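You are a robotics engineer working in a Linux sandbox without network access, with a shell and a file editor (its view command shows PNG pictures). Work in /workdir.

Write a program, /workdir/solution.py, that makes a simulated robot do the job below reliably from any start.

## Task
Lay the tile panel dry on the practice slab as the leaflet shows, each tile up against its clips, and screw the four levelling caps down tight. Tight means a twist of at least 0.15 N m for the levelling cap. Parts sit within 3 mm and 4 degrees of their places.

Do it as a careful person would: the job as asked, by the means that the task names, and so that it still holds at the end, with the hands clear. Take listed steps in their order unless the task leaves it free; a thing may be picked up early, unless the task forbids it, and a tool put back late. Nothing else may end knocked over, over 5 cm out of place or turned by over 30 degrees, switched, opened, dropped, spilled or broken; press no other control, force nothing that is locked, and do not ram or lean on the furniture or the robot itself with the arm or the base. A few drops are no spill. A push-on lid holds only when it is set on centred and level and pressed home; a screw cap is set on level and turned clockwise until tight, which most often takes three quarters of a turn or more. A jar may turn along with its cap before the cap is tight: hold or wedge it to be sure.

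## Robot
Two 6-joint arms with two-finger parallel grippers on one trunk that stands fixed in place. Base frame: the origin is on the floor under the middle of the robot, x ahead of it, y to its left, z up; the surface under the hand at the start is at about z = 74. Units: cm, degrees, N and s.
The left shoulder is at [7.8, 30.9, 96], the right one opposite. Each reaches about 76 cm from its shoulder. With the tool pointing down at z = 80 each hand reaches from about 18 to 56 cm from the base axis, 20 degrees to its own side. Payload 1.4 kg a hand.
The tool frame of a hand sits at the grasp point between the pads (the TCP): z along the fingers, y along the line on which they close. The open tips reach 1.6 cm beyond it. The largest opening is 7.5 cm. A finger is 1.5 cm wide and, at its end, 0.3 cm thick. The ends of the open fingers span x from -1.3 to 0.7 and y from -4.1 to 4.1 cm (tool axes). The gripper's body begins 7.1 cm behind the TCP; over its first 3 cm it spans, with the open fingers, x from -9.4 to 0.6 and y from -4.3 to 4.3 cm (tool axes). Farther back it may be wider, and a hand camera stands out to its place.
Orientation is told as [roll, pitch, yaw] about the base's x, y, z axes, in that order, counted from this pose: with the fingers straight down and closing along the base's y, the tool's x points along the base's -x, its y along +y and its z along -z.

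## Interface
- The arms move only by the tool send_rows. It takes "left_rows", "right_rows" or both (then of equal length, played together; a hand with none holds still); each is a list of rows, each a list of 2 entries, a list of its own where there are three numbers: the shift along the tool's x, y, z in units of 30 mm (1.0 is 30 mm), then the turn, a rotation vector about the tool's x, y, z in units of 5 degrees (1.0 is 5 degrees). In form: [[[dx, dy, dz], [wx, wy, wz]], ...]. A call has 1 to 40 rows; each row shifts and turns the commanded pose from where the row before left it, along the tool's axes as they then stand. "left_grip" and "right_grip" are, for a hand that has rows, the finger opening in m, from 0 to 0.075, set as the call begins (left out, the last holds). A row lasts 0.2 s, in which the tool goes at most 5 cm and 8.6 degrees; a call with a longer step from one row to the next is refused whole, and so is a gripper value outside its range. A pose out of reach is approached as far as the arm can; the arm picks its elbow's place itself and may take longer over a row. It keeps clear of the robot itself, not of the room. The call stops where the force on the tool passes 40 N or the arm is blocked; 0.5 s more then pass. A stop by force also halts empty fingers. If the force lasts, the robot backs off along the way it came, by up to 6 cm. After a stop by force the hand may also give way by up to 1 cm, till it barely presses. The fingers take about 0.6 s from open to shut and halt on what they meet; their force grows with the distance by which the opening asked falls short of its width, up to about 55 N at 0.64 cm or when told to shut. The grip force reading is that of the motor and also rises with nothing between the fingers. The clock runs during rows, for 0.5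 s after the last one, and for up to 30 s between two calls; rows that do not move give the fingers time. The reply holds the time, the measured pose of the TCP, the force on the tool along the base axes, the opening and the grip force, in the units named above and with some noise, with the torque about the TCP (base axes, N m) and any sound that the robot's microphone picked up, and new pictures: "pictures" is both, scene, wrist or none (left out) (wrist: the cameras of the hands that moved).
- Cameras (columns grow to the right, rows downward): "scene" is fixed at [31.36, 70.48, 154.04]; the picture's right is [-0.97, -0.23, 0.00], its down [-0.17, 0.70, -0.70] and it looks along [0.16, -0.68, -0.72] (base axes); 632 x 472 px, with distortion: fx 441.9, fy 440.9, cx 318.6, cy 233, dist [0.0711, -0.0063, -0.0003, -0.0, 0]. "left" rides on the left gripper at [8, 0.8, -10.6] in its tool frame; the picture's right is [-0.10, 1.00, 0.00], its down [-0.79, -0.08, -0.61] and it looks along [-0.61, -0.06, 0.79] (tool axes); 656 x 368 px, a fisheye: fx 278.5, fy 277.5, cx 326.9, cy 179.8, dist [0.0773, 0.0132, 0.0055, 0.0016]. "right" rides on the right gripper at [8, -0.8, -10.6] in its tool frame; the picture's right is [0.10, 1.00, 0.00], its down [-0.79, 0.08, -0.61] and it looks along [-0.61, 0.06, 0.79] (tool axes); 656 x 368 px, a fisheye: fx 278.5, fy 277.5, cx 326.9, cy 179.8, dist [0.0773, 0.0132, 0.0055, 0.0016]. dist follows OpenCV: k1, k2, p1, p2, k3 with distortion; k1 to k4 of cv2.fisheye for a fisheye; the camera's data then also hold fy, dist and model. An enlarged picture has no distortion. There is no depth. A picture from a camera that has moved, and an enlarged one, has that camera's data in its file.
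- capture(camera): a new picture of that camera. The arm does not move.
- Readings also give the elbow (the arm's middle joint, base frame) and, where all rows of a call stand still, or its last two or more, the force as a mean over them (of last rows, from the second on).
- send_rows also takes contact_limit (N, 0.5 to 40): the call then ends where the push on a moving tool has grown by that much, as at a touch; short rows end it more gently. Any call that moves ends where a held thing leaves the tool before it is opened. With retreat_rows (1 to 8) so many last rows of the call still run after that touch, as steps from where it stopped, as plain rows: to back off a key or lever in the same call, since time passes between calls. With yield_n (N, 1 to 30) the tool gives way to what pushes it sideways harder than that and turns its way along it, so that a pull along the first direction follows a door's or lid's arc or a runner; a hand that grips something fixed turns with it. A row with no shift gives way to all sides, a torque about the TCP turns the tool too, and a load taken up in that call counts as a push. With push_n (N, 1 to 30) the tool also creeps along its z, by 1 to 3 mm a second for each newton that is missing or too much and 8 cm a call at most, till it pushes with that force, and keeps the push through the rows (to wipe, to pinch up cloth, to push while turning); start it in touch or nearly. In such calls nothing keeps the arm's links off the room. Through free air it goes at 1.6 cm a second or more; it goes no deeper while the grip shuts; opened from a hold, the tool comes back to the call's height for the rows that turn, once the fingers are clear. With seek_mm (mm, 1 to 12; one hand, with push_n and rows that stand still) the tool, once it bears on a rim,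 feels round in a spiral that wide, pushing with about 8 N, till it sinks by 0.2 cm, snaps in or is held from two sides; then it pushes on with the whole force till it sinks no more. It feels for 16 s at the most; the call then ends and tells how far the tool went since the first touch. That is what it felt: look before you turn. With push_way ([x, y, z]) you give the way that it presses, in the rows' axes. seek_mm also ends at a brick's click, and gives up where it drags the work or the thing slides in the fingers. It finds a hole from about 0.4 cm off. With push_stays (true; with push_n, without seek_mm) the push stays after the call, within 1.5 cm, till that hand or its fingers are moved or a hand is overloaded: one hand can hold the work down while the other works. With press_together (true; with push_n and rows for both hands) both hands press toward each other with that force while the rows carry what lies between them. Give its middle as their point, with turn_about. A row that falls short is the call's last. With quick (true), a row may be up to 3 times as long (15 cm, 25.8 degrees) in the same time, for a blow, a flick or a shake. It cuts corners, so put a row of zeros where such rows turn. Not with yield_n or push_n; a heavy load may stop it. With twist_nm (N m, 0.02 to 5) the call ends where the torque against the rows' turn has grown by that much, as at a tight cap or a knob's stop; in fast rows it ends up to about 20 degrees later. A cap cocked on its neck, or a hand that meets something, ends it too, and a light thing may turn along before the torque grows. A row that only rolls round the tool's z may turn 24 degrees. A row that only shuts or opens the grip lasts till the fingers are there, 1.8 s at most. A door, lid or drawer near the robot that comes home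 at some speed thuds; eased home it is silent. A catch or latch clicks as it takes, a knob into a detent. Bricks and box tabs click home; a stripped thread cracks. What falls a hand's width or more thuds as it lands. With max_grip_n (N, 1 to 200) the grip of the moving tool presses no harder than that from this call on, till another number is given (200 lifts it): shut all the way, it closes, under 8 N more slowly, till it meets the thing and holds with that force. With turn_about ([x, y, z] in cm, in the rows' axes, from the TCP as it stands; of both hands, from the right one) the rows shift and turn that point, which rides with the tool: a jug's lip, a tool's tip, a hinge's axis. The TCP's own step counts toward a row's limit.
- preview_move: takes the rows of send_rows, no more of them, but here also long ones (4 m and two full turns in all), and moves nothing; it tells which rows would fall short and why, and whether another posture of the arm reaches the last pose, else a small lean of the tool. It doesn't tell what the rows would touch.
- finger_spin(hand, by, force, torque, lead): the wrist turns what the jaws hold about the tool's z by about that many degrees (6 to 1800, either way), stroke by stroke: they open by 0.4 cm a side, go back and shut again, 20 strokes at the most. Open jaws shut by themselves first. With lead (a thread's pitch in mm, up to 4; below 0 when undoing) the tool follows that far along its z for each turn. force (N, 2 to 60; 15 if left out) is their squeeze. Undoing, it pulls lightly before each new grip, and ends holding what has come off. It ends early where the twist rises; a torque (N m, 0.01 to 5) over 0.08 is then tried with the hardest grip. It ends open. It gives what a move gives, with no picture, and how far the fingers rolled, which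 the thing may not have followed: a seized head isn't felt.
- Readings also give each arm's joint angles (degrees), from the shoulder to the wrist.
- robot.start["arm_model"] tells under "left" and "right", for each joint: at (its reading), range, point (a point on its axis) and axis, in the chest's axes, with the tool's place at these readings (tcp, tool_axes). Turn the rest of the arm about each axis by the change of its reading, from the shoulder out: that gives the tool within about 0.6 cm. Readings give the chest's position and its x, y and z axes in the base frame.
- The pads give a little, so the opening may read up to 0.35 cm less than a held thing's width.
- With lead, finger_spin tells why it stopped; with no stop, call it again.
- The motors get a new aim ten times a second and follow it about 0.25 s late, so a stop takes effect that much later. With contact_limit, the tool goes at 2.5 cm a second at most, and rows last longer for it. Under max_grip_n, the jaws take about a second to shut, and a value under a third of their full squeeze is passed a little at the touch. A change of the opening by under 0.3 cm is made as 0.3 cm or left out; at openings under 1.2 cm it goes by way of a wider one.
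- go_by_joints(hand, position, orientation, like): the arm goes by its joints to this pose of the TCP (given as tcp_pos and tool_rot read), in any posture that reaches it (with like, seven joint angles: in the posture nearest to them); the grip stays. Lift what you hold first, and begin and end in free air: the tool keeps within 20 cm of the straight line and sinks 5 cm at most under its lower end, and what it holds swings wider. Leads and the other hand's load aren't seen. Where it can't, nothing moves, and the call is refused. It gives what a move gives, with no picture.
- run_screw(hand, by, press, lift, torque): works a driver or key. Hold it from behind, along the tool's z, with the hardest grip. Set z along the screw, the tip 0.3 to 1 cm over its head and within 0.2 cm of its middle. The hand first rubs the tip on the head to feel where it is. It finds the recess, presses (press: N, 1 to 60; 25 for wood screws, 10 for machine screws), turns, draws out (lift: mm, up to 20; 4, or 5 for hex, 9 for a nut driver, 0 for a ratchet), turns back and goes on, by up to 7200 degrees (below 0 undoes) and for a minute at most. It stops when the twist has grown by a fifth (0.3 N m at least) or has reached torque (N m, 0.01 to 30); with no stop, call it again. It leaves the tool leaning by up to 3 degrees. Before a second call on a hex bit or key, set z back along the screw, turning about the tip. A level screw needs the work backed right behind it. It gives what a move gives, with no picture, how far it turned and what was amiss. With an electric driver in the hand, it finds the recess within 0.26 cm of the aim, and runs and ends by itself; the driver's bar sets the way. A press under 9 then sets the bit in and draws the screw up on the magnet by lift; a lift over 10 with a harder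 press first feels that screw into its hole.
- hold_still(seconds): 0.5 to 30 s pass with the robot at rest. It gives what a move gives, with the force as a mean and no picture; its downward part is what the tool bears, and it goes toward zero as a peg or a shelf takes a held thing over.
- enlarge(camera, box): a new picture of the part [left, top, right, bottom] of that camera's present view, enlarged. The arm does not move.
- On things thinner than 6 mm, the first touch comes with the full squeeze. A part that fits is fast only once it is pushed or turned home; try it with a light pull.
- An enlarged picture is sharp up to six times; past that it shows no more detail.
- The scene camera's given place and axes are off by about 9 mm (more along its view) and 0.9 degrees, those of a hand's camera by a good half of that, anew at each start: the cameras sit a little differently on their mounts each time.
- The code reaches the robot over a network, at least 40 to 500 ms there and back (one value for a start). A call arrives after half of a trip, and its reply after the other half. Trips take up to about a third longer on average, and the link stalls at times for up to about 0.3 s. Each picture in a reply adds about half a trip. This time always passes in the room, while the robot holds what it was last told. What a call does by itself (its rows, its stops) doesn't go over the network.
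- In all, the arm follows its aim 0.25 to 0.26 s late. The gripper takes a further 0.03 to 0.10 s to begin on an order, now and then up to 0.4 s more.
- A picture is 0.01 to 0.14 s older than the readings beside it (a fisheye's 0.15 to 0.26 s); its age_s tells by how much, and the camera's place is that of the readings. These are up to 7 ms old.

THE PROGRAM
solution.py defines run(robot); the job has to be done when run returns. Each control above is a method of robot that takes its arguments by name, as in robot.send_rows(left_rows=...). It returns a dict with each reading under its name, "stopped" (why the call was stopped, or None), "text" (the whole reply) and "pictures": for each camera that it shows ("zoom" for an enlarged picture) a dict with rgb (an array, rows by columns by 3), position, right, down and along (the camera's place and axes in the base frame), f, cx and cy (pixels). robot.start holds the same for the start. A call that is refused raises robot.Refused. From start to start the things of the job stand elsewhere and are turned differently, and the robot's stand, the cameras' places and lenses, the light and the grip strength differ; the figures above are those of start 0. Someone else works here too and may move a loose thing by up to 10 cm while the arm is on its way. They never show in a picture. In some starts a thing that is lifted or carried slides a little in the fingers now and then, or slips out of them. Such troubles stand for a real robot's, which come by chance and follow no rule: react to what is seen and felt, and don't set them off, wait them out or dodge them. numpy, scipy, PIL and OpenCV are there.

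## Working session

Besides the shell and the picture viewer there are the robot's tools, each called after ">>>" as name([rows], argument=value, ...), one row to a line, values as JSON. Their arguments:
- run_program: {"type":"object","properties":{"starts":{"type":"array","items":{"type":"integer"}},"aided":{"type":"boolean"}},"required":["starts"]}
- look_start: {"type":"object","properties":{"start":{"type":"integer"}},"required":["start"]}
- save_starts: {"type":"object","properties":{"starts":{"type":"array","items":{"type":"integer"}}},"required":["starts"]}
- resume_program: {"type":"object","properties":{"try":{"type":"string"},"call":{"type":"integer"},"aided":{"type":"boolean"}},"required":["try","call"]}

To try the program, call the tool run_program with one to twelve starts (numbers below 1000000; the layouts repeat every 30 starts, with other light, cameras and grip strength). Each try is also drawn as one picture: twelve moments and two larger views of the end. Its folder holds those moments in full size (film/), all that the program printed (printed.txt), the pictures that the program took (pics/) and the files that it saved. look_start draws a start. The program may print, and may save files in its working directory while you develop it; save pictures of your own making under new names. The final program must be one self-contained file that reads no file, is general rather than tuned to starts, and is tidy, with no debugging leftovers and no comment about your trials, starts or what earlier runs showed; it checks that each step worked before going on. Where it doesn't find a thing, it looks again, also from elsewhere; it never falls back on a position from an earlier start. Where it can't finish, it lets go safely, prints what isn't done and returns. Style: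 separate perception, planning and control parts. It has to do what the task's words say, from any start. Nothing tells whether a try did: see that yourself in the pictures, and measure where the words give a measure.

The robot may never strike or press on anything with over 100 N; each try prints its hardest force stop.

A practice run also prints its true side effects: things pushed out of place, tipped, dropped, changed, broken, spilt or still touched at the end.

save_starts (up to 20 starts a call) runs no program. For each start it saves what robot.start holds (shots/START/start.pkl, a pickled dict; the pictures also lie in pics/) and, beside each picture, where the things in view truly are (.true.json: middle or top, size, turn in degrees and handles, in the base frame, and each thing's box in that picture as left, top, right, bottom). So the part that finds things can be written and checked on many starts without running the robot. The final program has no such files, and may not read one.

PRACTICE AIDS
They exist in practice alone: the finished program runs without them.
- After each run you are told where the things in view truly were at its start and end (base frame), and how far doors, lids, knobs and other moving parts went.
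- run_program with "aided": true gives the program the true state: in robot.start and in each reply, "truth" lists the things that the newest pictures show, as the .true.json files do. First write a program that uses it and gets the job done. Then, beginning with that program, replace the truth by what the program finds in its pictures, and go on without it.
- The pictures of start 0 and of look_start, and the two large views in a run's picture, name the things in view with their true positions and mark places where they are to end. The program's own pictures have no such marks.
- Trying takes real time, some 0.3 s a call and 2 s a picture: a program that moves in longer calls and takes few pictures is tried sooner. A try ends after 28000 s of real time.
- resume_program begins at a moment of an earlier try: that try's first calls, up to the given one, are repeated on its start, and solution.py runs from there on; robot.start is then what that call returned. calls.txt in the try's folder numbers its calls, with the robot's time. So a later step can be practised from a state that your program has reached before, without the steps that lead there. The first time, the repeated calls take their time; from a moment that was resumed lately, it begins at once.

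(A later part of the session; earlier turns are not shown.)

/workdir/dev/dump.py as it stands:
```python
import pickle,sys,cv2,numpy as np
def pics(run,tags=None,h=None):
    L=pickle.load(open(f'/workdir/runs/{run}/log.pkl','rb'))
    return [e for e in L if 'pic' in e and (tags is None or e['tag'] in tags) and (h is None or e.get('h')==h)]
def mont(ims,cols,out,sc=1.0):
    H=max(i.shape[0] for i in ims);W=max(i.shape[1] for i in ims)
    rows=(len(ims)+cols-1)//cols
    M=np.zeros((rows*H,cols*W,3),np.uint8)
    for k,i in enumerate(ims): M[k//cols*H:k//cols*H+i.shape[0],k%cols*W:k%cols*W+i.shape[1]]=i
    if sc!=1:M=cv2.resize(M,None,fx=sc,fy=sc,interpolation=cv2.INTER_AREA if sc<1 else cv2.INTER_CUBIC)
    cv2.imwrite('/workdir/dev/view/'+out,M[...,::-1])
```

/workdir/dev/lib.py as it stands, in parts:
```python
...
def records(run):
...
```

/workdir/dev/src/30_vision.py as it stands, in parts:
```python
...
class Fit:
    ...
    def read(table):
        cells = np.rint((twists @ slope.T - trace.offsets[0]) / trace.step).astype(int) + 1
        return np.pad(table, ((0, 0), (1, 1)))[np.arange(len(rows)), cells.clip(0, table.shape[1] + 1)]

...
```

View /workdir/dev/view/a.png

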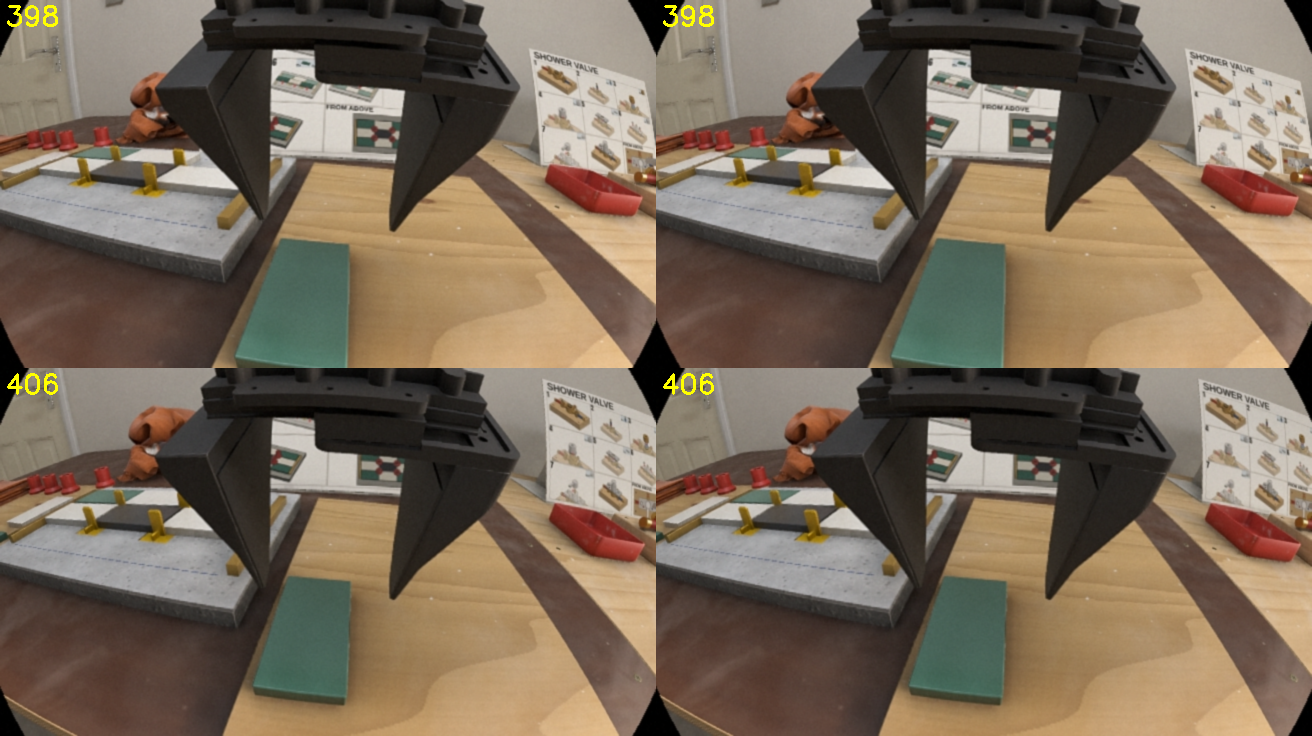

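```bash
cd /workdir/dev && cat > an2.py <<'E'
exec(open('/workdir/dev/lib.py').read())
run,a,b=sys.argv[1],int(sys.argv[2]),int(sys.argv[3])
for e in records(run):
    if e[0]=='note':
        n=e[1]
        if a<=e[2]<=b and n['tag']=='follow':print('   q',n['q'].round(1),'q-goal',n['q']-n['goal'],'cmd-q',n['cmd']-n['q'],'dirs',n['dirs'].astype(int))
    elif e[0] not in('refused','start') and a<=e[2]['_n']<=b:
        r=e[2];h='left' if 'left_rows' in e[1] else 'right'
        if e[0]=='send_rows':print(r['_n'],h,len(e[1][h+'_rows']),{k:v for k,v in e[1].items() if 'rows' not in k},'F',r[h+'_contact_force'],'w',r[h+'_grip_width'],r['stopped'] or '', [l for l in r['text'].split('\n') if 'sound' in l or 'reach' in l])
E
python3 an2.py 012_start2 395 412; python3 an2.py 012_start2 444 452
```

```text
395 left 20 {} F [5.9, 1.9, 1.5] w 7.49  []
   q [-24.4   3.5 105.   70.9  89.9 -24.3] q-goal [ 0.06 -0.65  0.14 -0.12 -0.1   0.15] cmd-q [-0.58 -0.6   0.17  1.06 -0.62 -1.04] dirs [-1 -1  1  1 -1 -1]
396 right 10 {'right_grip': 0.063} F [0.0, -0.8, 2.9] w 6.3  []
   q [ -0.8  18.2 125.7   9.8  89.1   1.4] q-goal [-1.09  1.8  -1.71  0.49 -0.07 -0.93] cmd-q [ 1.73 -0.7   2.28 -0.99 -0.8   2.  ] dirs [ 1  1  1 -1 -1  1]
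397 right 1 {'pictures': 'wrist'} F [0.3, -1.8, 3.2] w 6.3  []
399 right 10 {'right_grip': 0.063} F [-4.9, -1.0, 15.2] w 6.3  []
   q [ -0.4  25.3 127.6   1.2  89.8   1.7] q-goal [-1.02 -0.51 -1.98  3.19  0.37 -0.66] cmd-q [ 1.66  1.59  2.58 -3.69  0.52  1.74] dirs [ 1  1  1 -1  1  1]
400 right 8 {} F [-2.3, -2.3, 11.3] w 6.3  []
   q [ -0.6  26.  127.6  -1.2  88.6   1.9] q-goal [-1.23  0.11 -2.09  1.22 -0.77 -0.43] cmd-q [ 1.87  0.97  2.68 -1.72 -0.09  1.51] dirs [ 1  1  1 -1 -1  1]
401 right 8 {} F [-2.6, -2.2, 12.4] w 6.3  []
   q [ -0.6  26.  127.6  -1.6  88.8   1.9] q-goal [-1.2   0.15 -2.01  0.86 -0.52 -0.41] cmd-q [ 1.84  0.92  2.6  -1.36  1.41  1.49] dirs [ 1  0  1 -1  1  1]
402 right 1 {'right_grip': 0.063} F [-3.1, -1.8, 13.1] w 6.3  []
403 right 7 {} F [-1.8, -0.3, -4.6] w 6.3  []
   q [ -0.1  22.3 124.3   4.7  89.7   2. ] q-goal [ 0.53  1.42 -1.62 -0.46  0.97  0.15] cmd-q [ 1.35 -3.05 -0.07  1.77  0.53  1.46] dirs [ 0 -1 -1  1  0  0]
404 right 5 {'right_grip': 0.063} F [-0.7, -2.4, -3.5] w 6.3  []
   q [ -0.1  22.3 116.7  23.2  90.    2. ] q-goal [-0.76  1.48 -1.82 -0.61  0.39 -0.25] cmd-q [ 1.41 -3.1   0.16  1.86  0.21  1.33] dirs [ 1 -1 -1  1  0  1]
405 right 1 {'pictures': 'wrist'} F [-0.7, -0.5, -3.6] w 6.3  []
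407 right 10 {'right_grip': 0.063} F [-2.1, -2.1, 11.2] w 6.3  []
   q [  0.4  28.8 118.2  18.7  90.1   2.4] q-goal [-0.8  -0.03 -2.11  2.71  0.25 -0.45] cmd-q [ 1.44  1.12  2.72 -3.23  0.1   1.54] dirs [ 1  1  1 -1  0  1]
408 right 7 {} F [-2.2, -1.1, 11.7] w 6.3  []
   q [  0.3  28.8 118.2  18.7  89.8   2.4] q-goal [-0.88  0.01 -2.17  2.81 -0.05 -0.49] cmd-q [ 1.52  1.08  2.77 -3.33 -0.81  1.57] dirs [ 1  1  1 -1 -1  1]
409 right 7 {} F [-1.7, -1.5, 10.4] w 6.3  []
   q [  0.1  28.9 118.2  18.6  89.4   2.4] q-goal [-1.05  0.06 -2.17  2.7  -0.43 -0.48] cmd-q [ 1.69  1.03  2.77 -3.22 -0.43  1.56] dirs [ 1  0  1 -1 -1  1]
410 right 1 {'right_grip': 0.063} F [-1.4, -0.5, 11.3] w 6.3  []
411 right 7 {} F [-1.6, -1.0, -5.0] w 6.3  []
   q [  0.4  26.2 114.3  24.9  89.4   2.4] q-goal [ 0.27  1.62 -1.84 -0.   -0.14  0.15] cmd-q [ 1.4  -3.28  0.27  1.25 -0.42  1.51] dirs [ 0 -1 -1  1  0  0]
412 right 3 {'right_grip': 0.063} F [-0.3, -0.7, -4.5] w 6.3  []
   q [  0.5  25.9 111.1  27.8  90.6   2.4] q-goal [-0.75  1.48 -1.76 -0.02  0.73 -0.43] cmd-q [ 1.39 -3.16  0.14  1.27  0.16  1.52] dirs [ 1 -1 -1  1  1  1]
444 right 7 {'right_grip': 0.063} F [7.0, 0.5, -1.8] w 6.3  []
   q [  0.9  18.5 125.   11.   90.4   3.4] q-goal [-0.7   1.44 -1.56  1.02  0.12 -0.32] cmd-q [ 1.34 -3.14  2.19 -1.54 -0.97  1.4 ] dirs [ 1 -1  1 -1 -1  1]
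445 right 1 {'pictures': 'wrist'} F [5.9, -1.2, -1.9] w 6.3  []
447 right 10 {'right_grip': 0.063} F [2.0, -0.5, 4.1] w 6.3  []
   q [  1.   26.8 128.9  -2.3  90.3   3.4] q-goal [-0.8   1.53 -1.63  0.44  0.05 -0.29] cmd-q [ 1.44 -0.51  2.34 -0.95 -0.91  1.37] dirs [ 1  1  1 -1 -1  1]
448 right 6 {} F [5.6, -0.9, -2.7] w 6.3  []
   q [  1.   26.8 128.9  -2.7  90.3   3.4] q-goal [-0.77  1.51 -1.61  0.06  0.08 -0.29] cmd-q [ 1.41 -3.24  2.32 -0.57 -0.93  1.37] dirs [ 1 -1  1 -1 -1  1]
449 right 7 {} F [4.9, -0.1, -2.8] w 6.3  []
   q [  1.   26.7 129.   -2.8  90.3   3.4] q-goal [-0.78  1.49 -1.54 -0.07  0.04 -0.3 ] cmd-q [ 1.42 -3.22  2.25 -0.44 -0.89  1.38] dirs [ 1 -1  1 -1 -1  1]
450 right 1 {'right_grip': 0.063} F [5.1, -0.9, -2.7] w 6.3  []
451 right 7 {} F [-1.0, 0.2, -4.0] w 6.3  []
   q [  1.   22.9 125.7   3.8  90.2   3.4] q-goal [ 0.05  1.54 -1.67 -0.31 -0.18 -0.05] cmd-q [ 1.38 -3.28  0.16  1.58 -0.85  1.36] dirs [ 0 -1 -1  1  0  0]
452 right 4 {'right_grip': 0.063} F [-1.8, -0.4, -3.7] w 6.3  []
   q [  1.1  23.  118.3  10.5  90.2   3.5] q-goal [-0.71  0.99 -1.33 -0.92 -0.04 -0.2 ] cmd-q [ 1.34 -2.76 -0.33  2.19 -0.81  1.28] dirs [ 1 -1 -1  1 -1  1]
```

```bash
cd /workdir/dev && cat src/60_room.py src/64_routes.py
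```

```text
# =============================================================================
# Planning: where the hand has room, and what the arms reach
# =============================================================================

HOPELESS = 30.0
BACK_OF_BENCH = 15.5
HAND_BODY = np.array([(x, y, z) for x in np.linspace(-9.4, 0.6, 8) for y in np.linspace(-4.3, 4.3, 7) for z in (-7.1, -10.1)
                      if x in (-9.4, 0.6) or abs(y) == 4.3]
                     + [(x, y, z) for x, z in ((9.0, -9.84), (10.5, -11.8), (5.0, -10.5)) for y in (-2.0, -0.7, 0.7, 2.0)]
                     + [(x - 4.4, y, z) for depth in (-14.0, -19.0) for x, y, z in ring(4.8, depth, 10)])


@functools.lru_cache(maxsize=64)
def finger_points(closed, opened):
    """Points along the edges of the fingers, over all the way between two openings."""
    sections = np.array(FINGER_SECTIONS[::-1]).T
    points = []
    for z in np.r_[np.linspace(FINGER_TIP, -1.4, 8), np.linspace(-2.0, -5.0, 5)]:
        least, greatest, thickness = (np.interp(z, sections[0], column) for column in sections[1:])
        ys = np.linspace(closed / 2 + 0.1, opened / 2 + thickness, 3 if z > -1 else 2)
        points += [(x, side * y, z) for x in np.linspace(least, greatest, 3 if z > 1 else 2) for y in ys for side in (1, -1)]
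    return np.array(points)


class Terrain:
    """The height of whatever lies about, as maps that are grown sideways by several margins.

    The boards are not looked for: their level counts everywhere, except round a part to be taken
    that is seen to lie lower."""

    CELL, LOW, HIGH = 0.15, np.array([-36.0, -68.0]), np.array([30.0, 66.0])
    MARGINS = (0.0, 0.1, 0.35, 0.7, 1.6)

    def __init__(self, parts, taken=None):
        heights = np.full(np.ceil((self.HIGH - self.LOW) / self.CELL).astype(int), BOARD_Z, np.float32)
        self._raise(heights, Part(SLAB, np.eye(4)))
        for centres, half, depth in (POCKETS, POCKET_HALF, POCKET_DEPTH), (GROOVES, GROOVE_HALF, GROOVE_DEPTH):
            for centre in centres:
                heights[self._patch(np.array(oblong(*half, 0.0, centre)))[0]] = -depth
        for part in parts:
            self._raise(heights, part)
        if taken is not None:
            self._sink(heights, taken)
        self.maps = np.stack([cv2.dilate(heights, cv2.getStructuringElement(cv2.MORPH_ELLIPSE, (size, size)))
                              for size in (2 * round(margin / self.CELL) + 1 for margin in self.MARGINS)])

    def _cells(self, points):
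        return ((np.clip(points[..., :2], self.LOW, self.HIGH - self.CELL) - self.LOW) / self.CELL).astype(int)

    def _patch(self, corners, border=0.0):
        """The cells round some points, and where they lie."""
        low, high = self._cells(corners.min(axis=0) - border), self._cells(corners.max(axis=0) + border) + 1
        cells = np.s_[low[0]:high[0], low[1]:high[1]]
        return cells, (np.stack(np.mgrid[cells], -1) + 0.5) * self.CELL + self.LOW

    def _raise(self, heights, part):
        for solid in part.kind.shape.solids:
            cells, places = self._patch(apply(part.pose, solid.corners))
            planes = solid.planes @ inverse(part.pose)
            slope = np.where(np.abs(planes[:, 2]) < 1e-4, 1e-4, planes[:, 2])
            levels = -(places @ planes[:, :2].T + planes[:, 3]) / slope
            top, bottom = levels[..., slope > 0].min(axis=-1), levels[..., slope < 0].max(axis=-1)
            heights[cells] = np.where(top > bottom, np.maximum(heights[cells], top), heights[cells])

    def _sink(self, heights, part):
        corners = apply(part.pose, part.kind.shape.corners)
        patch, lowest = heights[self._patch(corners, 3.0)[0]], corners[:, 2].min()
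        ground = (patch == BOARD_Z) | (patch < lowest + 0.15)
        patch[ground] = np.minimum(patch[ground], lowest)

    def heights(self, points, margin=0.0):
        cells = self._cells(points)
        return self.maps[self.MARGINS.index(margin)][cells[..., 0], cells[..., 1]]

    def gaps(self, poses, points, margins):
        """For each margin and each pose, the least height over the terrain of points that ride with it."""
        poses = np.float32(poses)
        placed = np.float32(points) @ poses[:, :3, :3].transpose(0, 2, 1) + poses[:, None, :3, 3]
        cells = self._cells(placed)
        index = cells[..., 0] * self.maps.shape[2] + cells[..., 1]
        return [(placed[..., 2] - self.maps[self.MARGINS.index(margin)].take(index)).min(axis=1) for margin in margins]

    def crowding(self, tools, closed, opened):
        """A cost for how near the hand comes to things, at each of some poses."""
        touch, close, near = (np.clip(-gap, 0, 1) for gap in self.gaps(tools, finger_points(closed, opened), (0.1, 0.35, 0.7)))
        body, round_body = self.gaps(tools, HAND_BODY, (0.7, 1.6))
        front = (tools[:, 0, :3] @ HAND_BODY[::5].T).max(axis=1) + tools[:, 0, 3]
        return (45 * touch + 2.0 * np.minimum(4 * close, 1) + 0.5 * np.minimum(4 * near, 1) + 40 * np.clip(0.6 - body, 0, 1)
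                + np.clip(1 - round_body / 2.2, 0, 1) ** 2 + (np.maximum(front - BACK_OF_BENCH, 0) / 4) ** 2)


def footprints_meet(one, other, margin):
    """Whether two parts, seen from above, come nearer to each other than a margin."""
    outlines = [cv2.convexHull(np.float32(apply(part.pose, part.kind.shape.corners)[:, :2]))[:, 0] for part in (one, other)]
    sides = np.concatenate([np.diff(outline, axis=0, append=outline[:1]) for outline in outlines])
    a, b = (outline @ unit(sides[:, ::-1] * (1, -1)).T for outline in outlines)
    return np.maximum(a.min(axis=0) - b.max(axis=0), b.min(axis=0) - a.max(axis=0)).max() < margin


def strain(calibration, tools):
    """A cost for how near poses of the tool bring an arm to the ends of its joints."""
    joints = calibration.rough_joints(tools)
    spare = np.minimum(joints - LOWEST_JOINTS, HIGHEST_JOINTS - joints)
    cost = (np.maximum(1 - spare / (12, 12, 18, 10, 25, 12), 0) ** 2).sum(axis=-1) * 1.5
    return np.where(spare.min(axis=-1) > 4.0, cost, np.inf)


def viewpoint(calibration, point, distance, yaw, tilt, roll=0.0):
    """A pose from which the hand's camera sees a point, turned as nearly as asked as the arm allows."""
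    options = list(itertools.product((0, -20, 20, -40, 40), (0, -10, 10, 20, 30), (0, 3, 6, 10, 15, 20)))
    inward = unit((calibration.base[:3, :3] @ calibration.linkage.shoulder + calibration.base[:3, 3] - point) * (1, 1, 0))
    tools = []
    for more_yaw, more_tilt, back in options:
        rotation = tool_rotation(yaw + more_yaw, tilt + more_tilt, roll)
        position = point + inward * back - rotation @ (calibration.camera()[:3, 3] + distance * unit((-0.37, 0, 0.93)))
        tools.append(pose(np.maximum(position, (-np.inf, -np.inf, 6.5)), rotation))
    costs = strain(calibration, np.array(tools)) + ((np.array(options) / (30, 18, 6)) ** 2).sum(axis=1)
    return tools[np.argmin(costs)] if np.isfinite(costs.min()) else None


def passage(calibration, terrain, start, goal, points, headroom=1.3):
    """Postures from one to another, raised so that points that ride with the tool clear the terrain."""
    count = 3 + int(np.abs(goal - start).max() / 4)
    postures = np.linspace(start, goal, count)
    for _ in range(2):
        tools = np.array([calibration.tool(posture, 0.0) for posture in postures])
        lifts = ndimage.maximum_filter1d(np.maximum(headroom - terrain.gaps(tools, points, (1.6,))[0], 0), 3)
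        for posture, lift in zip(postures, lifts):
            posture += np.degrees(lift / (calibration.linkage.levers(posture)[1] + 40)) * np.array([0, -1, 0, 1, 0, 0])
    return [*np.minimum(postures, HIGHEST_JOINTS - 2), goal]


# =============================================================================
# Planning: which arm takes a part how, and where it is set down in between if it has to be
# =============================================================================

PICK_GAPS, RELEASE_GAP, RELAY_COST = ((0.65, 0.0), (0.25, 1.0)), 0.2, 2.0


def backed_off(tools, height):
    """Poses above others, in the plane of the pads."""
    closing = tools[..., :3, 1]
    return shifted(tools, unit(UP - closing * closing[..., 2:]) * height)


def pick_hover(tools):
    return backed_off(tools, 5.0)


def pick_costs(calibration, terrain, tools, grip, gap):
    costs = np.maximum(strain(calibration, tools), strain(calibration, pick_hover(tools))) + tools[..., 2, 1] ** 2
    costs[tools[..., 2, 2] > -0.4] = np.inf
    possible = np.isfinite(costs)
    costs[possible] += terrain.crowding(tools[possible], grip.width, grip.opening(gap))
    return costs


def put_costs(calibration, terrain, tools, grip):
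    """Costs of ways, given by the tool's poses along them in the last axis but two."""
    costs = strain(calibration, tools).max(axis=-1)
    possible = np.isfinite(costs)
    costs[possible] += terrain.crowding(tools[possible][:, -1], grip.width, grip.opening(RELEASE_GAP))
    return costs


def spare_spots(part, terrain):
    """Poses in which a part can rest on the slab or on laid tiles, and a cost for each."""
    shape, lying = part.kind.shape, part.kind.sort in ("cap", "clip") and lean_of(part.pose) > 60
    rotations = [turn(UP * yaw) for yaw in range(0, 180, {"cap": 180, "clip": 45}.get(part.kind.sort, 30))]
    rotations += [turn(UP * yaw) @ part.pose[:3, :3] for yaw in range(0, 360, 30) if lying]
    spots, costs = [], []
    for rotation in rotations:
        skin = (shape.skin[0] - shape.centre) @ rotation.T
        bottom = ((shape.corners - shape.centre) @ rotation.T)[:, 2].min()
        for x, y in itertools.product(np.arange(-8.5, 9, 2.83), np.arange(-13.5, 14, 3.0)):
            under = terrain.heights(skin + (x, y, 0))
            level = under.max()
            if (-0.1 < level < TILE_THICKNESS + 0.25 and (under > level - 0.15).mean() > 0.8
                    and terrain.heights(skin + (x, y, 0), 0.7).max() < level + 0.15):
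                spots.append(pose((x, y, level - bottom) - rotation @ shape.centre, rotation))
                costs.append(0.7 * (level > 0.5) + 0.5 * (under < level - 0.15).mean())
    return np.array(spots).reshape(-1, 4, 4), np.array(costs)


def spare_place(part, others, kept_clear):
    """A place on the slab at which a part is out of the way of another."""
    spots, costs = spare_spots(part, Terrain([*others, kept_clear]))
    ways = [straight_down(spot, 2.0, spot, cost + 6 / max(norm(spot[:3, 3] - kept_clear.centre), 1.0))
            for spot, cost in zip(spots, costs) if not footprints_meet(Part(part.kind, spot), kept_clear, 1.5)]
    return Place("a spare spot", part.kind, np.eye(4), sorted(ways, key=lambda way: way.cost)[:60])


def release_leans(kind):
    """Leans from which a part falls onto its underside when it is let go, with their costs."""
    angles = {"tile": (12,), "trim": (15, 30), "clip": (20, 38), "cap": (15, 28)}[kind.sort]
    axes = {"tile": (X_AXIS, Y_AXIS), "trim": (X_AXIS,), "clip": (X_AXIS, Y_AXIS), "cap": (Y_AXIS,)}[kind.sort]
    leans = []
    for axis, angle, sign in itertools.product(axes, angles, (1, -1)):
        leaning = pose(rotation=turn(axis * angle * sign))
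        leans.append((shifted(leaning, UP * (0.1 - apply(leaning, kind.shape.corners)[:, 2].min())), 1.0 + angle / 20))
    return leans


@dataclass
class Pick:
    arm: object
    grip: Grip
    tool: np.ndarray
    opening: float
    cost: float


def grip_made(part, pick, tool, opening):
    """The grip that has come about where the fingers have shut with the tool at this pose.
    The part has squared up between the pads; a trim's width tells on which of its sides."""
    planned = inverse(pick.grip.tool)
    centre = apply(planned, part.kind.shape.centre)
    found = turned_about(planned, Y_AXIS * twist_between(np.eye(4), inverse(tool) @ pick.tool)[4], centre)
    found, width = shifted(found, (apply(inverse(tool), part.centre) - centre) * (1, 0, 1)), pick.grip.width
    if part.kind is TRIM and (opening > 1.03) != (width > 1.1):
        found, width = rolled_over(TRIM, found)[-1], 2.22 - width
    return Grip(inverse(found), width)


@dataclass
class Put:
    """poses: those of the way, turned as the part is held."""
    way: Way
    poses: np.ndarray
    cost: float
    is_final: bool


class Route:
    """The best means of bringing one part to a place: straight there, or over spare spots from
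    which the other arm, or another grip, takes it on."""

    def __init__(self, arms, part, place, others):
        self.arms, self.part, self.place, self.others = arms, part, place, others
        self.turns, self.grips = symmetries(part.kind), grips(part.kind)
        self.terrain = Terrain(others)
        self.spots, self.onward, self.leans = np.zeros((0, 4, 4)), np.zeros(0), [(np.eye(4), 0.0)]
        self.holds = list(itertools.product(arms, self.grips))
        self.remaining = np.array([self._to_place(arm, grip)[0].min() for arm, grip in self.holds])
        self.picks = self._picks()
        self.tried_relays = False

    def _picks(self, begun=None):
        terrain, picks = Terrain(self.others, self.part), []
        for arm, grip in self.holds:
            tools, extras = approaches(self.part.kind, grip)
            tools = self.part.pose @ self.turns[:, None] @ tools
            if begun is not None:
                extras = extras + np.minimum(np.linalg.norm((tools - begun) * (4, 4, 4, 1), axis=(-2, -1)) / 2, 1.0)
            options = [(pick_costs(arm.calibration, terrain, tools, grip, gap) + extras + extra, gap) for gap, extra in PICK_GAPS]
            costs, gap = min(options, key=lambda option: option[0].min())
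            cost = costs.min() + grip.cost + 1.5 * self.part.failed_grips.count((arm.hand, grip))
            picks.append(Pick(arm, grip, tools[lowest_at(costs)], grip.opening(gap), cost))
        return picks

    def _to_place(self, arm, grip):
        """Costs and tool poses by way and turn."""
        ways = self.place.ways
        tools = np.array([way.poses for way in ways])[:, None] @ (self.turns @ grip.tool)[:, None]
        return put_costs(arm.calibration, self.terrain, tools, grip) + [[way.cost] for way in ways], tools

    def _to_spots(self, arm, grip):
        """Costs and final tool poses by spot, lean and turn."""
        upright = self.spots[:, 2, 2] > 0.9
        tools = self.spots[:, None, None] @ (self.turns @ np.array([lean for lean, _ in self.leans])[:, None] @ grip.tool)
        costs = put_costs(arm.calibration, self.terrain, np.stack([shifted(tools, UP * 2), tools], -3), grip)
        costs[~upright, 1:] = np.inf
        return costs + [[cost] for _, cost in self.leans], tools

    def _from_spots(self, arm, grip):
        tools = self.spots[:, None] @ (self.turns @ grip.tool)
        return pick_costs(arm.calibration, self.terrain, tools, grip, PICK_GAPS[0][0]).min(axis=1) + grip.cost

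    def allow_relays(self):
        """Works out for each spare spot, and from that for each hold, the cost of the rest of the way."""
        self.tried_relays = True
        self.spots, spot_costs = spare_spots(self.part, self.terrain)
        if len(self.spots) == 0:
            return
        taking, direct = np.array([self._from_spots(*hold) for hold in self.holds]), self.remaining
        for leans in [], release_leans(self.part.kind):
            self.leans += leans
            leaving = np.array([self._to_spots(*hold)[0].min(axis=(1, 2)) for hold in self.holds])
            for _ in range(4):
                self.onward = (taking + self.remaining[:, None]).min(axis=0) + spot_costs + RELAY_COST
                self.remaining = np.minimum(direct, (leaving + self.onward).min(axis=1))
            if self.cost < 9:
                break

    @property
    def cost(self):
        return min(pick.cost + remaining for pick, remaining in zip(self.picks, self.remaining))

    def pick(self):
        """The best way to take the part; None if there is none."""
        costs = [pick.cost + remaining for pick, remaining in zip(self.picks, self.remaining)]
        return self.picks[np.argmin(costs)] if min(costs) < HOPELESS else None

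    def renew(self, others, begun):
        """The best pick after a closer look; the one that is begun is kept unless another is much better."""
        self.others, self.terrain = others, Terrain(others)
        self.picks = self._picks(begun.tool)
        return self.pick()

    def put(self, arm, grip):
        """The best way to set the part down from a hold; None if there is none."""
        costs, tools = self._to_place(arm, grip)
        best = lowest_at(costs)
        put = Put(self.place.ways[best[0]], tools[best] @ inverse(grip.tool), costs[best], True)
        if put.cost > RELAY_COST + 2 and not self.tried_relays:
            self.allow_relays()
        if len(self.spots):
            costs, tools = self._to_spots(arm, grip)
            costs += np.minimum(self.onward, 20.0)[:, None, None]
            best = lowest_at(costs)
            if costs[best] < put.cost:
                way = straight_down(tools[best] @ inverse(grip.tool), 2.0, self.spots[best[0]])
                put = Put(way, way.poses, costs[best], False)
        return put if put.cost < 2 * HOPELESS else None


def best_route(arms, candidates, parts, place):
    """The cheapest route to a place for any of some parts."""
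    routes = [Route(arms, part, place, [other for other in parts if other is not part]) for part in candidates]
    routes.sort(key=lambda route: min(pick.cost for pick in route.picks))
    if min(route.cost for route in routes) > RELAY_COST + 1.5:
        routes[0].allow_relays()
    return min(routes, key=lambda route: route.cost)
```

```bash
cd /workdir/dev && cat src/40_arm_model.py && sed -n 1,137p src/20_things.py
```

```text
# =============================================================================
# Perception: where an arm really is, learnt from its pictures of the slab and of its own fingers
# =============================================================================

UPPER_ARM, FOREARM, ELBOW_BEND = 26.4, math.hypot(6.0, 24.5), math.degrees(math.atan2(6.0, 24.5))
SHOULDER_OFFSET, WRIST_LINK, TOOL_OFFSET = 2.0, 7.4, np.array([4.4, 0.0, 16.63])
LOWEST_JOINTS = np.array([-148.0, -88.0, 31.0, -88.0, 2.0, -118.0])
HIGHEST_JOINTS = np.array([173.0, 118.0, 175.0, 88.0, 178.0, 118.0])


class Linkage:
    """An arm's joints as its motors tell them, in the robot's base frame."""

    def __init__(self, side, chest):
        self.side = side
        self.shoulder = np.asarray(chest) + (6.0, 30.0 * side, 0.0)
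        self.flange = np.array([[1, 0, 0], [0, 0, -side], [0, side, 0]], float)

    def chain(self, joints):
        """The points of shoulder, elbow, forearm's end and wrist, and the tool's pose."""
        swing = turn(UP * -self.side * joints[0])
        pitches = np.radians(np.cumsum(joints[1:4]) - (0, ELBOW_BEND, 0))
        links = np.stack([np.sin(pitches), np.zeros(3), np.cos(pitches)], 1) * [[UPPER_ARM], [FOREARM], [WRIST_LINK]]
        points = self.shoulder + np.cumsum(np.vstack([X_AXIS * SHOULDER_OFFSET, links]), axis=0) @ swing.T
        rotation = (swing @ turn(Y_AXIS * sum(joints[1:4])) @ turn(X_AXIS * -self.side * joints[4])
                    @ turn(Y_AXIS * joints[5]) @ self.flange)
        return points, pose(points[3] + rotation @ TOOL_OFFSET, rotation)

    def tool(self, joints):
        return self.chain(joints)[1]

    def joints(self, tools):
        """The joint angles for poses of the tool. Beyond reach the elbow's angle runs out of range."""
        x, y, z = np.moveaxis(tools[..., :3, 3] - tools[..., :3, :3] @ TOOL_OFFSET - self.shoulder, -1, 0)
        swing = np.arctan2(y, x)
        east, north, up = np.moveaxis(tools[..., :3, :3], (-2, -1), (0, 1))
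        outward, sideways = east * np.cos(swing) + north * np.sin(swing), north * np.cos(swing) - east * np.sin(swing)
        roll = np.arccos(np.clip(-self.side * sideways[2], -1, 1))
        pitch = np.arctan2(outward[2], up[2]) % (2 * np.pi)
        across = outward * np.cos(pitch) - up * np.sin(pitch)
        out = np.hypot(x, y) - SHOULDER_OFFSET - WRIST_LINK * np.sin(pitch)
        rise = z - WRIST_LINK * np.cos(pitch)
        cosine = (out * out + rise * rise - UPPER_ARM ** 2 - FOREARM ** 2) / (2 * UPPER_ARM * FOREARM)
        bend = np.arccos(np.clip(cosine, -1, 1))
        lift = np.arctan2(out, rise) - np.arctan2(FOREARM * np.sin(bend), UPPER_ARM + FOREARM * np.cos(bend))
        elbow = bend + math.radians(ELBOW_BEND)
        return np.degrees(np.stack([-self.side * swing, lift, elbow - 2 * np.maximum(0, cosine - 1), pitch - lift - elbow,
                                    roll, self.side * np.arctan2(across[1], across[0])], -1))

    def levers(self, joints):
        """The lever with which the hand's weight turns each joint."""
        points, tool = self.chain(joints)
        weight = points[3] + 7.0 * tool[:3, 2]
        swing = turn(UP * -self.side * joints[0])
        out = (weight - points[:3]) @ swing[:, 0]
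        aside = self.side * (weight - points[3]) @ swing[:, 1]
        return np.array([0.0, out[0] - 40.0, out[1] - 25.0, out[2], aside, 0.0])


class Calibration:
    """A Kalman filter over the errors of one arm: where its readings put the tool in the work frame.

    The state holds the joints' offsets, their play, their sag under the hand's weight, the shift
    and lean of the whole arm, the camera's seat on the hand, and a passing rest in the joints and
    in the tool's position that fades as the arm moves on.
    """

    OFFSET, PLAY, SAG, MOUNT, SEAT = (slice(i, i + 6) for i in range(0, 30, 6))
    REST, JOINT_REST, TOOL_REST = slice(30, 39), slice(30, 36), slice(36, 39)
    REST_SIGMAS = np.array([0.09, 0.02, 0.02, 0.08, 0.04, 0.05, 0.025, 0.025, 0.025])

    def __init__(self, linkage, camera_in_tool):
        self.linkage, self.camera_in_tool = linkage, camera_in_tool
        self.base = pose((0, 0, -SLAB_Z_IN_BASE))
        self.state = np.zeros(39)
        self.state[self.OFFSET] = (0, 0.8, -0.3, 0, 0, 0)
        self.state[self.PLAY] = (0.22, 0.06, 0.02, 0.05, 0.15, 0.13)
        self.state[self.SAG] = (0, 0.004, 0, 0.045, 0.02, 0)
        self.state[self.MOUNT] = (0, 0, -0.4, 0, -0.9, 0)
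        self.spread = np.diag(np.concatenate([
            (2.6, 1.0, 1.0, 2.2, 2.0, 2.5), [0.04] * 6, (1e-4, 0.008, 0.008, 0.02, 0.03, 1e-4),
            (2.5, 2.5, 0.5, 0.3, 0.5, 1e-4), [0.6] * 3, [0.45] * 3, self.REST_SIGMAS]) ** 2)

    def _true_joints(self, joints, slack, state):
        return (joints + state[self.OFFSET] + state[self.JOINT_REST] - state[self.PLAY] * slack
                + state[self.SAG] * self.linkage.levers(joints))

    def _mount(self, state):
        shoulder = pose(self.linkage.shoulder)
        return shifted(self.base @ moved(shoulder, state[self.MOUNT]) @ inverse(shoulder), state[self.TOOL_REST])

    def tool(self, joints, slack, state=None):
        """The tool's pose for these readings; slack tells, from -1 to 1, which way each joint trails."""
        state = self.state if state is None else state
        return self._mount(state) @ self.linkage.tool(self._true_joints(joints, slack, state))

    def camera(self, state=None):
        """The camera's pose in the tool frame."""
        return moved(self.camera_in_tool, (self.state if state is None else state)[self.SEAT])

    def rough_joints(self, tools):
        return self.linkage.joints(inverse(self._mount(self.state)) @ tools) - self.state[self.OFFSET]

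    def joints(self, tool):
        """The readings at which the tool stands at this pose, with each joint amid its play."""
        rough = self.rough_joints(tool)
        return 2 * rough + self.state[self.OFFSET] - self._true_joints(rough, 0.0, self.state)

    @property
    def play(self):
        return np.maximum(self.state[self.PLAY], 0.01)

    def travel(self, change):
        """Lets the passing rest fade after the joints have turned by that much."""
        fade = np.ones(39)
        fade[self.JOINT_REST] = np.exp(-0.05 - np.abs(change) / 1.5)
        fade[self.TOOL_REST] = math.exp(-0.02 - np.abs(change).max() / 20)
        self.state *= fade
        self.spread *= np.outer(fade, fade)
        self.spread[self.REST, self.REST] += np.diag((1 - fade[self.REST] ** 2) * self.REST_SIGMAS ** 2)

    def unsettle(self, factor):
        self.spread[self.REST, self.REST] += np.diag(self.REST_SIGMAS ** 2) * factor

    def learn(self, shows, measure, doubt):
        """Learns from a fit. shows(state) is the pose at which a thing should be seen;
        measure(pose, spread) fits it, or gives None; doubt is the spread of one picture alone."""
        slope, expected = derivative(shows, self.state), shows(self.state)
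        spread = slope @ self.spread @ slope.T + doubt
        fit = measure(expected, spread)
        if fit is None:
            return None
        misfit = twist_between(expected, fit.pose)
        surprise = misfit @ np.linalg.solve(spread, misfit) / 20
        if surprise > 1:
            self.unsettle(surprise)
            spread = slope @ self.spread @ slope.T + doubt * surprise
        gain = self.spread @ slope.T @ np.linalg.inv(spread)
        self.state = self.state + gain @ misfit
        self.state += gain @ (slope @ gain @ misfit - twist_between(expected, shows(self.state)))
        self.spread = self.spread - gain @ (spread - fit.spread) @ gain.T
        return fit


# =============================================================================
# The things of the job. The work frame lies on the middle of the slab's top, with x across the
# slab away from the robot and y along it. A part's frame lies in the middle of its underside.
# =============================================================================

SLAB_HALF = (11.54, 17.555)
TABLE_Z, BOARD_Z = -2.2, -1.0
SLAB_Z_IN_BASE = 76.2
ROW_PITCH, TILE_PITCH = 5.36, 10.36
POCKET_HALF, POCKET_DEPTH = (1.553, 1.849), 0.2
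GROOVE_HALF, GROOVE_DEPTH, GROOVE_Y = (7.925, 0.534), 0.3, 15.996
POCKETS = [(i * ROW_PITCH / 2, j * TILE_PITCH / 2) for i in (1, -1) for j in (1, -1)]
GROOVES = [(0.0, GROOVE_Y), (0.0, -GROOVE_Y)]
TILE_THICKNESS, STRAP_TOP, CAP_HEIGHT = 1.0, 3.12, 3.4


def over_slab(points, margin=0.0):
    return (np.abs(points[..., :2]) < np.add(SLAB_HALF, margin)).all(axis=-1)


def rim(centre, half, around_hollow):
    """The four lines round an oblong on the slab's top, each with the direction off that top."""
    corners = np.array(oblong(*half, 0.0, centre))
    sides = zip(corners, np.roll(corners, -1, axis=0))
    return [(a, b, unit(np.cross(UP, b - a)) * (1 if around_hollow else -1)) for a, b in sides]


def slab_shape():
    lines = rim((0.0, 0.0), SLAB_HALF, False)
    lines += [line for centre in POCKETS for line in rim(centre, POCKET_HALF, True)]
    lines += [line for centre in GROOVES for line in rim(centre, GROOVE_HALF, True)]
    return Shape([block(*SLAB_HALF, TABLE_Z, 0.0)], 0.5, lines)


def clip_shape():
    strap = Solid(oblong(0.145, 0.73, 0.19) + oblong(0.145, 0.73, 2.86) + oblong(0.04, 0.52, STRAP_TOP))
    rib = Solid(oblong(1.31, 0.14, 0.19) + oblong(1.31, 0.14, 0.62) + oblong(1.31, 0.02, 0.8))
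    return Shape([block(1.5, 1.8, 0.0, 0.17), strap, rib], 0.3)


def loop(corners, facing, outward, solid):
    """Marks round a face; the faces next to it look outward, or inward round a hole."""
    corners = np.array(corners)
    return [(a, b, facing, unit(unit(np.cross(b - a, UP)) * outward + facing * (outward < 0)), solid)
            for a, b in zip(corners, np.roll(corners, -1, axis=0))]


def cap_shape():
    flange = Solid(ring(1.88, 0.0) + ring(1.88, 0.49) + ring(1.31, 1.08))
    body = Solid(ring(1.32, 1.08) + ring(1.32, CAP_HEIGHT))
    marks = (loop(ring(0.77, CAP_HEIGHT, 12), UP, -1, 1) + loop(ring(0.8, 0.35, 12), -UP, -1, 0)
             + loop(ring(1.88, 0.49), UP, 1, 0))
    return Shape([flange, body], 0.4, marks=marks)


def tile_shape():
    solid = Solid(oblong(2.37, 4.87, 0.0) + oblong(2.5, 5.0, 0.13) + oblong(2.5, 5.0, 0.92) + oblong(2.42, 4.92, 1.0))
    return Shape([solid], 0.5, marks=loop(oblong(2.47, 4.97, 0.97), UP, 1, 0))


@dataclass(eq=False)
class Kind:
    """A kind of thing. Its colours are blobs in the space of log(r/g), log(b/g) and the log of
    the brightness, all against the slab's grey: each is a middle and three widths.
    growth tells by how many pixels its outline usually looks too wide."""
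    name: str
    sort: str
    shape: Shape
    colours: list
    growth: float = 0.0


TILE_SHAPE = tile_shape()
SLAB = Kind("slab", "slab", slab_shape(), [((0, 0, -0.1), (0.12, 0.12, 0.45))])
WHITE = Kind("white tile", "tile", TILE_SHAPE, [((0.0, 0.015, 0.13), (0.04, 0.07, 0.15)),
                                                ((0.07, -0.1, -0.35), (0.035, 0.05, 0.2))])
GREEN = Kind("green tile", "tile", TILE_SHAPE, [((-0.33, -0.12, -0.7), (0.08, 0.06, 0.35)),
                                                ((-0.16, -0.05, -0.25), (0.04, 0.04, 0.15))], -0.8)
BLACK = Kind("black tile", "tile", TILE_SHAPE, [((0.01, 0.01, -0.85), (0.035, 0.05, 0.25))], -0.35)
TRIM = Kind("edge trim", "trim", Shape([block(7.86, 0.5, 0.0, 1.22)], 0.5),
            [((0.2, -0.6, -0.35), (0.04, 0.07, 0.3)), ((0.38, -0.9, -0.8), (0.06, 0.15, 0.3))])
CLIP = Kind("levelling clip", "clip", clip_shape(), [((0.24, -1.55, -0.55), (0.06, 0.3, 0.4)),
                                                    ((0.1, -0.95, -0.15), (0.05, 0.15, 0.25))])
CAP = Kind("levelling cap", "cap", cap_shape(), [((1.1, -0.17, -0.95), (0.17, 0.13, 0.4)),
                                                ((1.0, -0.1, -1.9), (0.17, 0.13, 0.3))])
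STOCK = {CLIP: 4, CAP: 4, GREEN: 4, WHITE: 4, BLACK: 1, TRIM: 2}


@dataclass(eq=False)
class Part:
    kind: Kind
    pose: np.ndarray
    spread: np.ndarray = None
    credit: float = 0.0
    placed: bool = False
    failed_grips: list = field(default_factory=list)

    @property
    def centre(self):
        return apply(self.pose, self.kind.shape.centre)

    def distance(self, points):
        return self.kind.shape.distance(apply(inverse(self.pose), points))


# A finger in the tool frame, with y counted outward from its pad. Its sections, from the tip on,
# are z, least x, greatest x and thickness; its outline is the one that the hand's camera sees.
FINGER_TIP = 1.46
FINGER_SECTIONS = [(FINGER_TIP, -0.6, 0.6, 0.28), (-1.4, -3.1, 0.6, 0.76), (-4.0, -6.0, 0.6, 1.9),
                   (-4.7, -9.4, 0.6, 2.2), (-6.6, -9.4, 0.6, 2.5)]
FINGER_OUTLINE = [(-3.98, 0.148, -2.53), (-1.86, 0.004, -0.15), (-0.557, 0.0, 1.297), (-0.228, 0.003, 1.336),
                  (0.488, 0.006, 1.342), (0.598, 0.234, 1.339), (0.567, 0.311, 1.155), (0.581, 0.759, -1.403),
                  (0.603, 1.46, -3.12)]
WIDEST_OPENING = 7.5


@functools.lru_cache(maxsize=64)
def hand_shape(opening):
    """The gripper with its fingers that far open, in the tool frame."""
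    def corners(side, z, least, greatest, thickness):
        return [(x, side * (opening / 2 + y), z) for x in (least, greatest) for y in (0, thickness)]

    fingers = [Solid(corners(side, *a) + corners(side, *b))
               for side in (1, -1) for a, b in zip(FINGER_SECTIONS, FINGER_SECTIONS[1:])]
    return Shape(fingers + [block(5.1, 4.3, -10.1, -6.1, (-4.4, 0.0))], 0.4)


def open_fingers(opening):
    lines = []
    for side in (1, -1):
        points = (np.array(FINGER_OUTLINE) + Y_AXIS * opening / 2) * (1, side, 1)
        outward = [-side * Y_AXIS] * 4 + [UP] + [side * Y_AXIS] * 3
        lines += zip(points, points[1:], outward)
    shape = Shape([block(2.0, opening / 2, -3.0, 1.4)], 0.15, lines)
    return Kind("fingers", "hand", shape, [((0, 0, -1.5), (0.2, 0.2, 0.5))])
```

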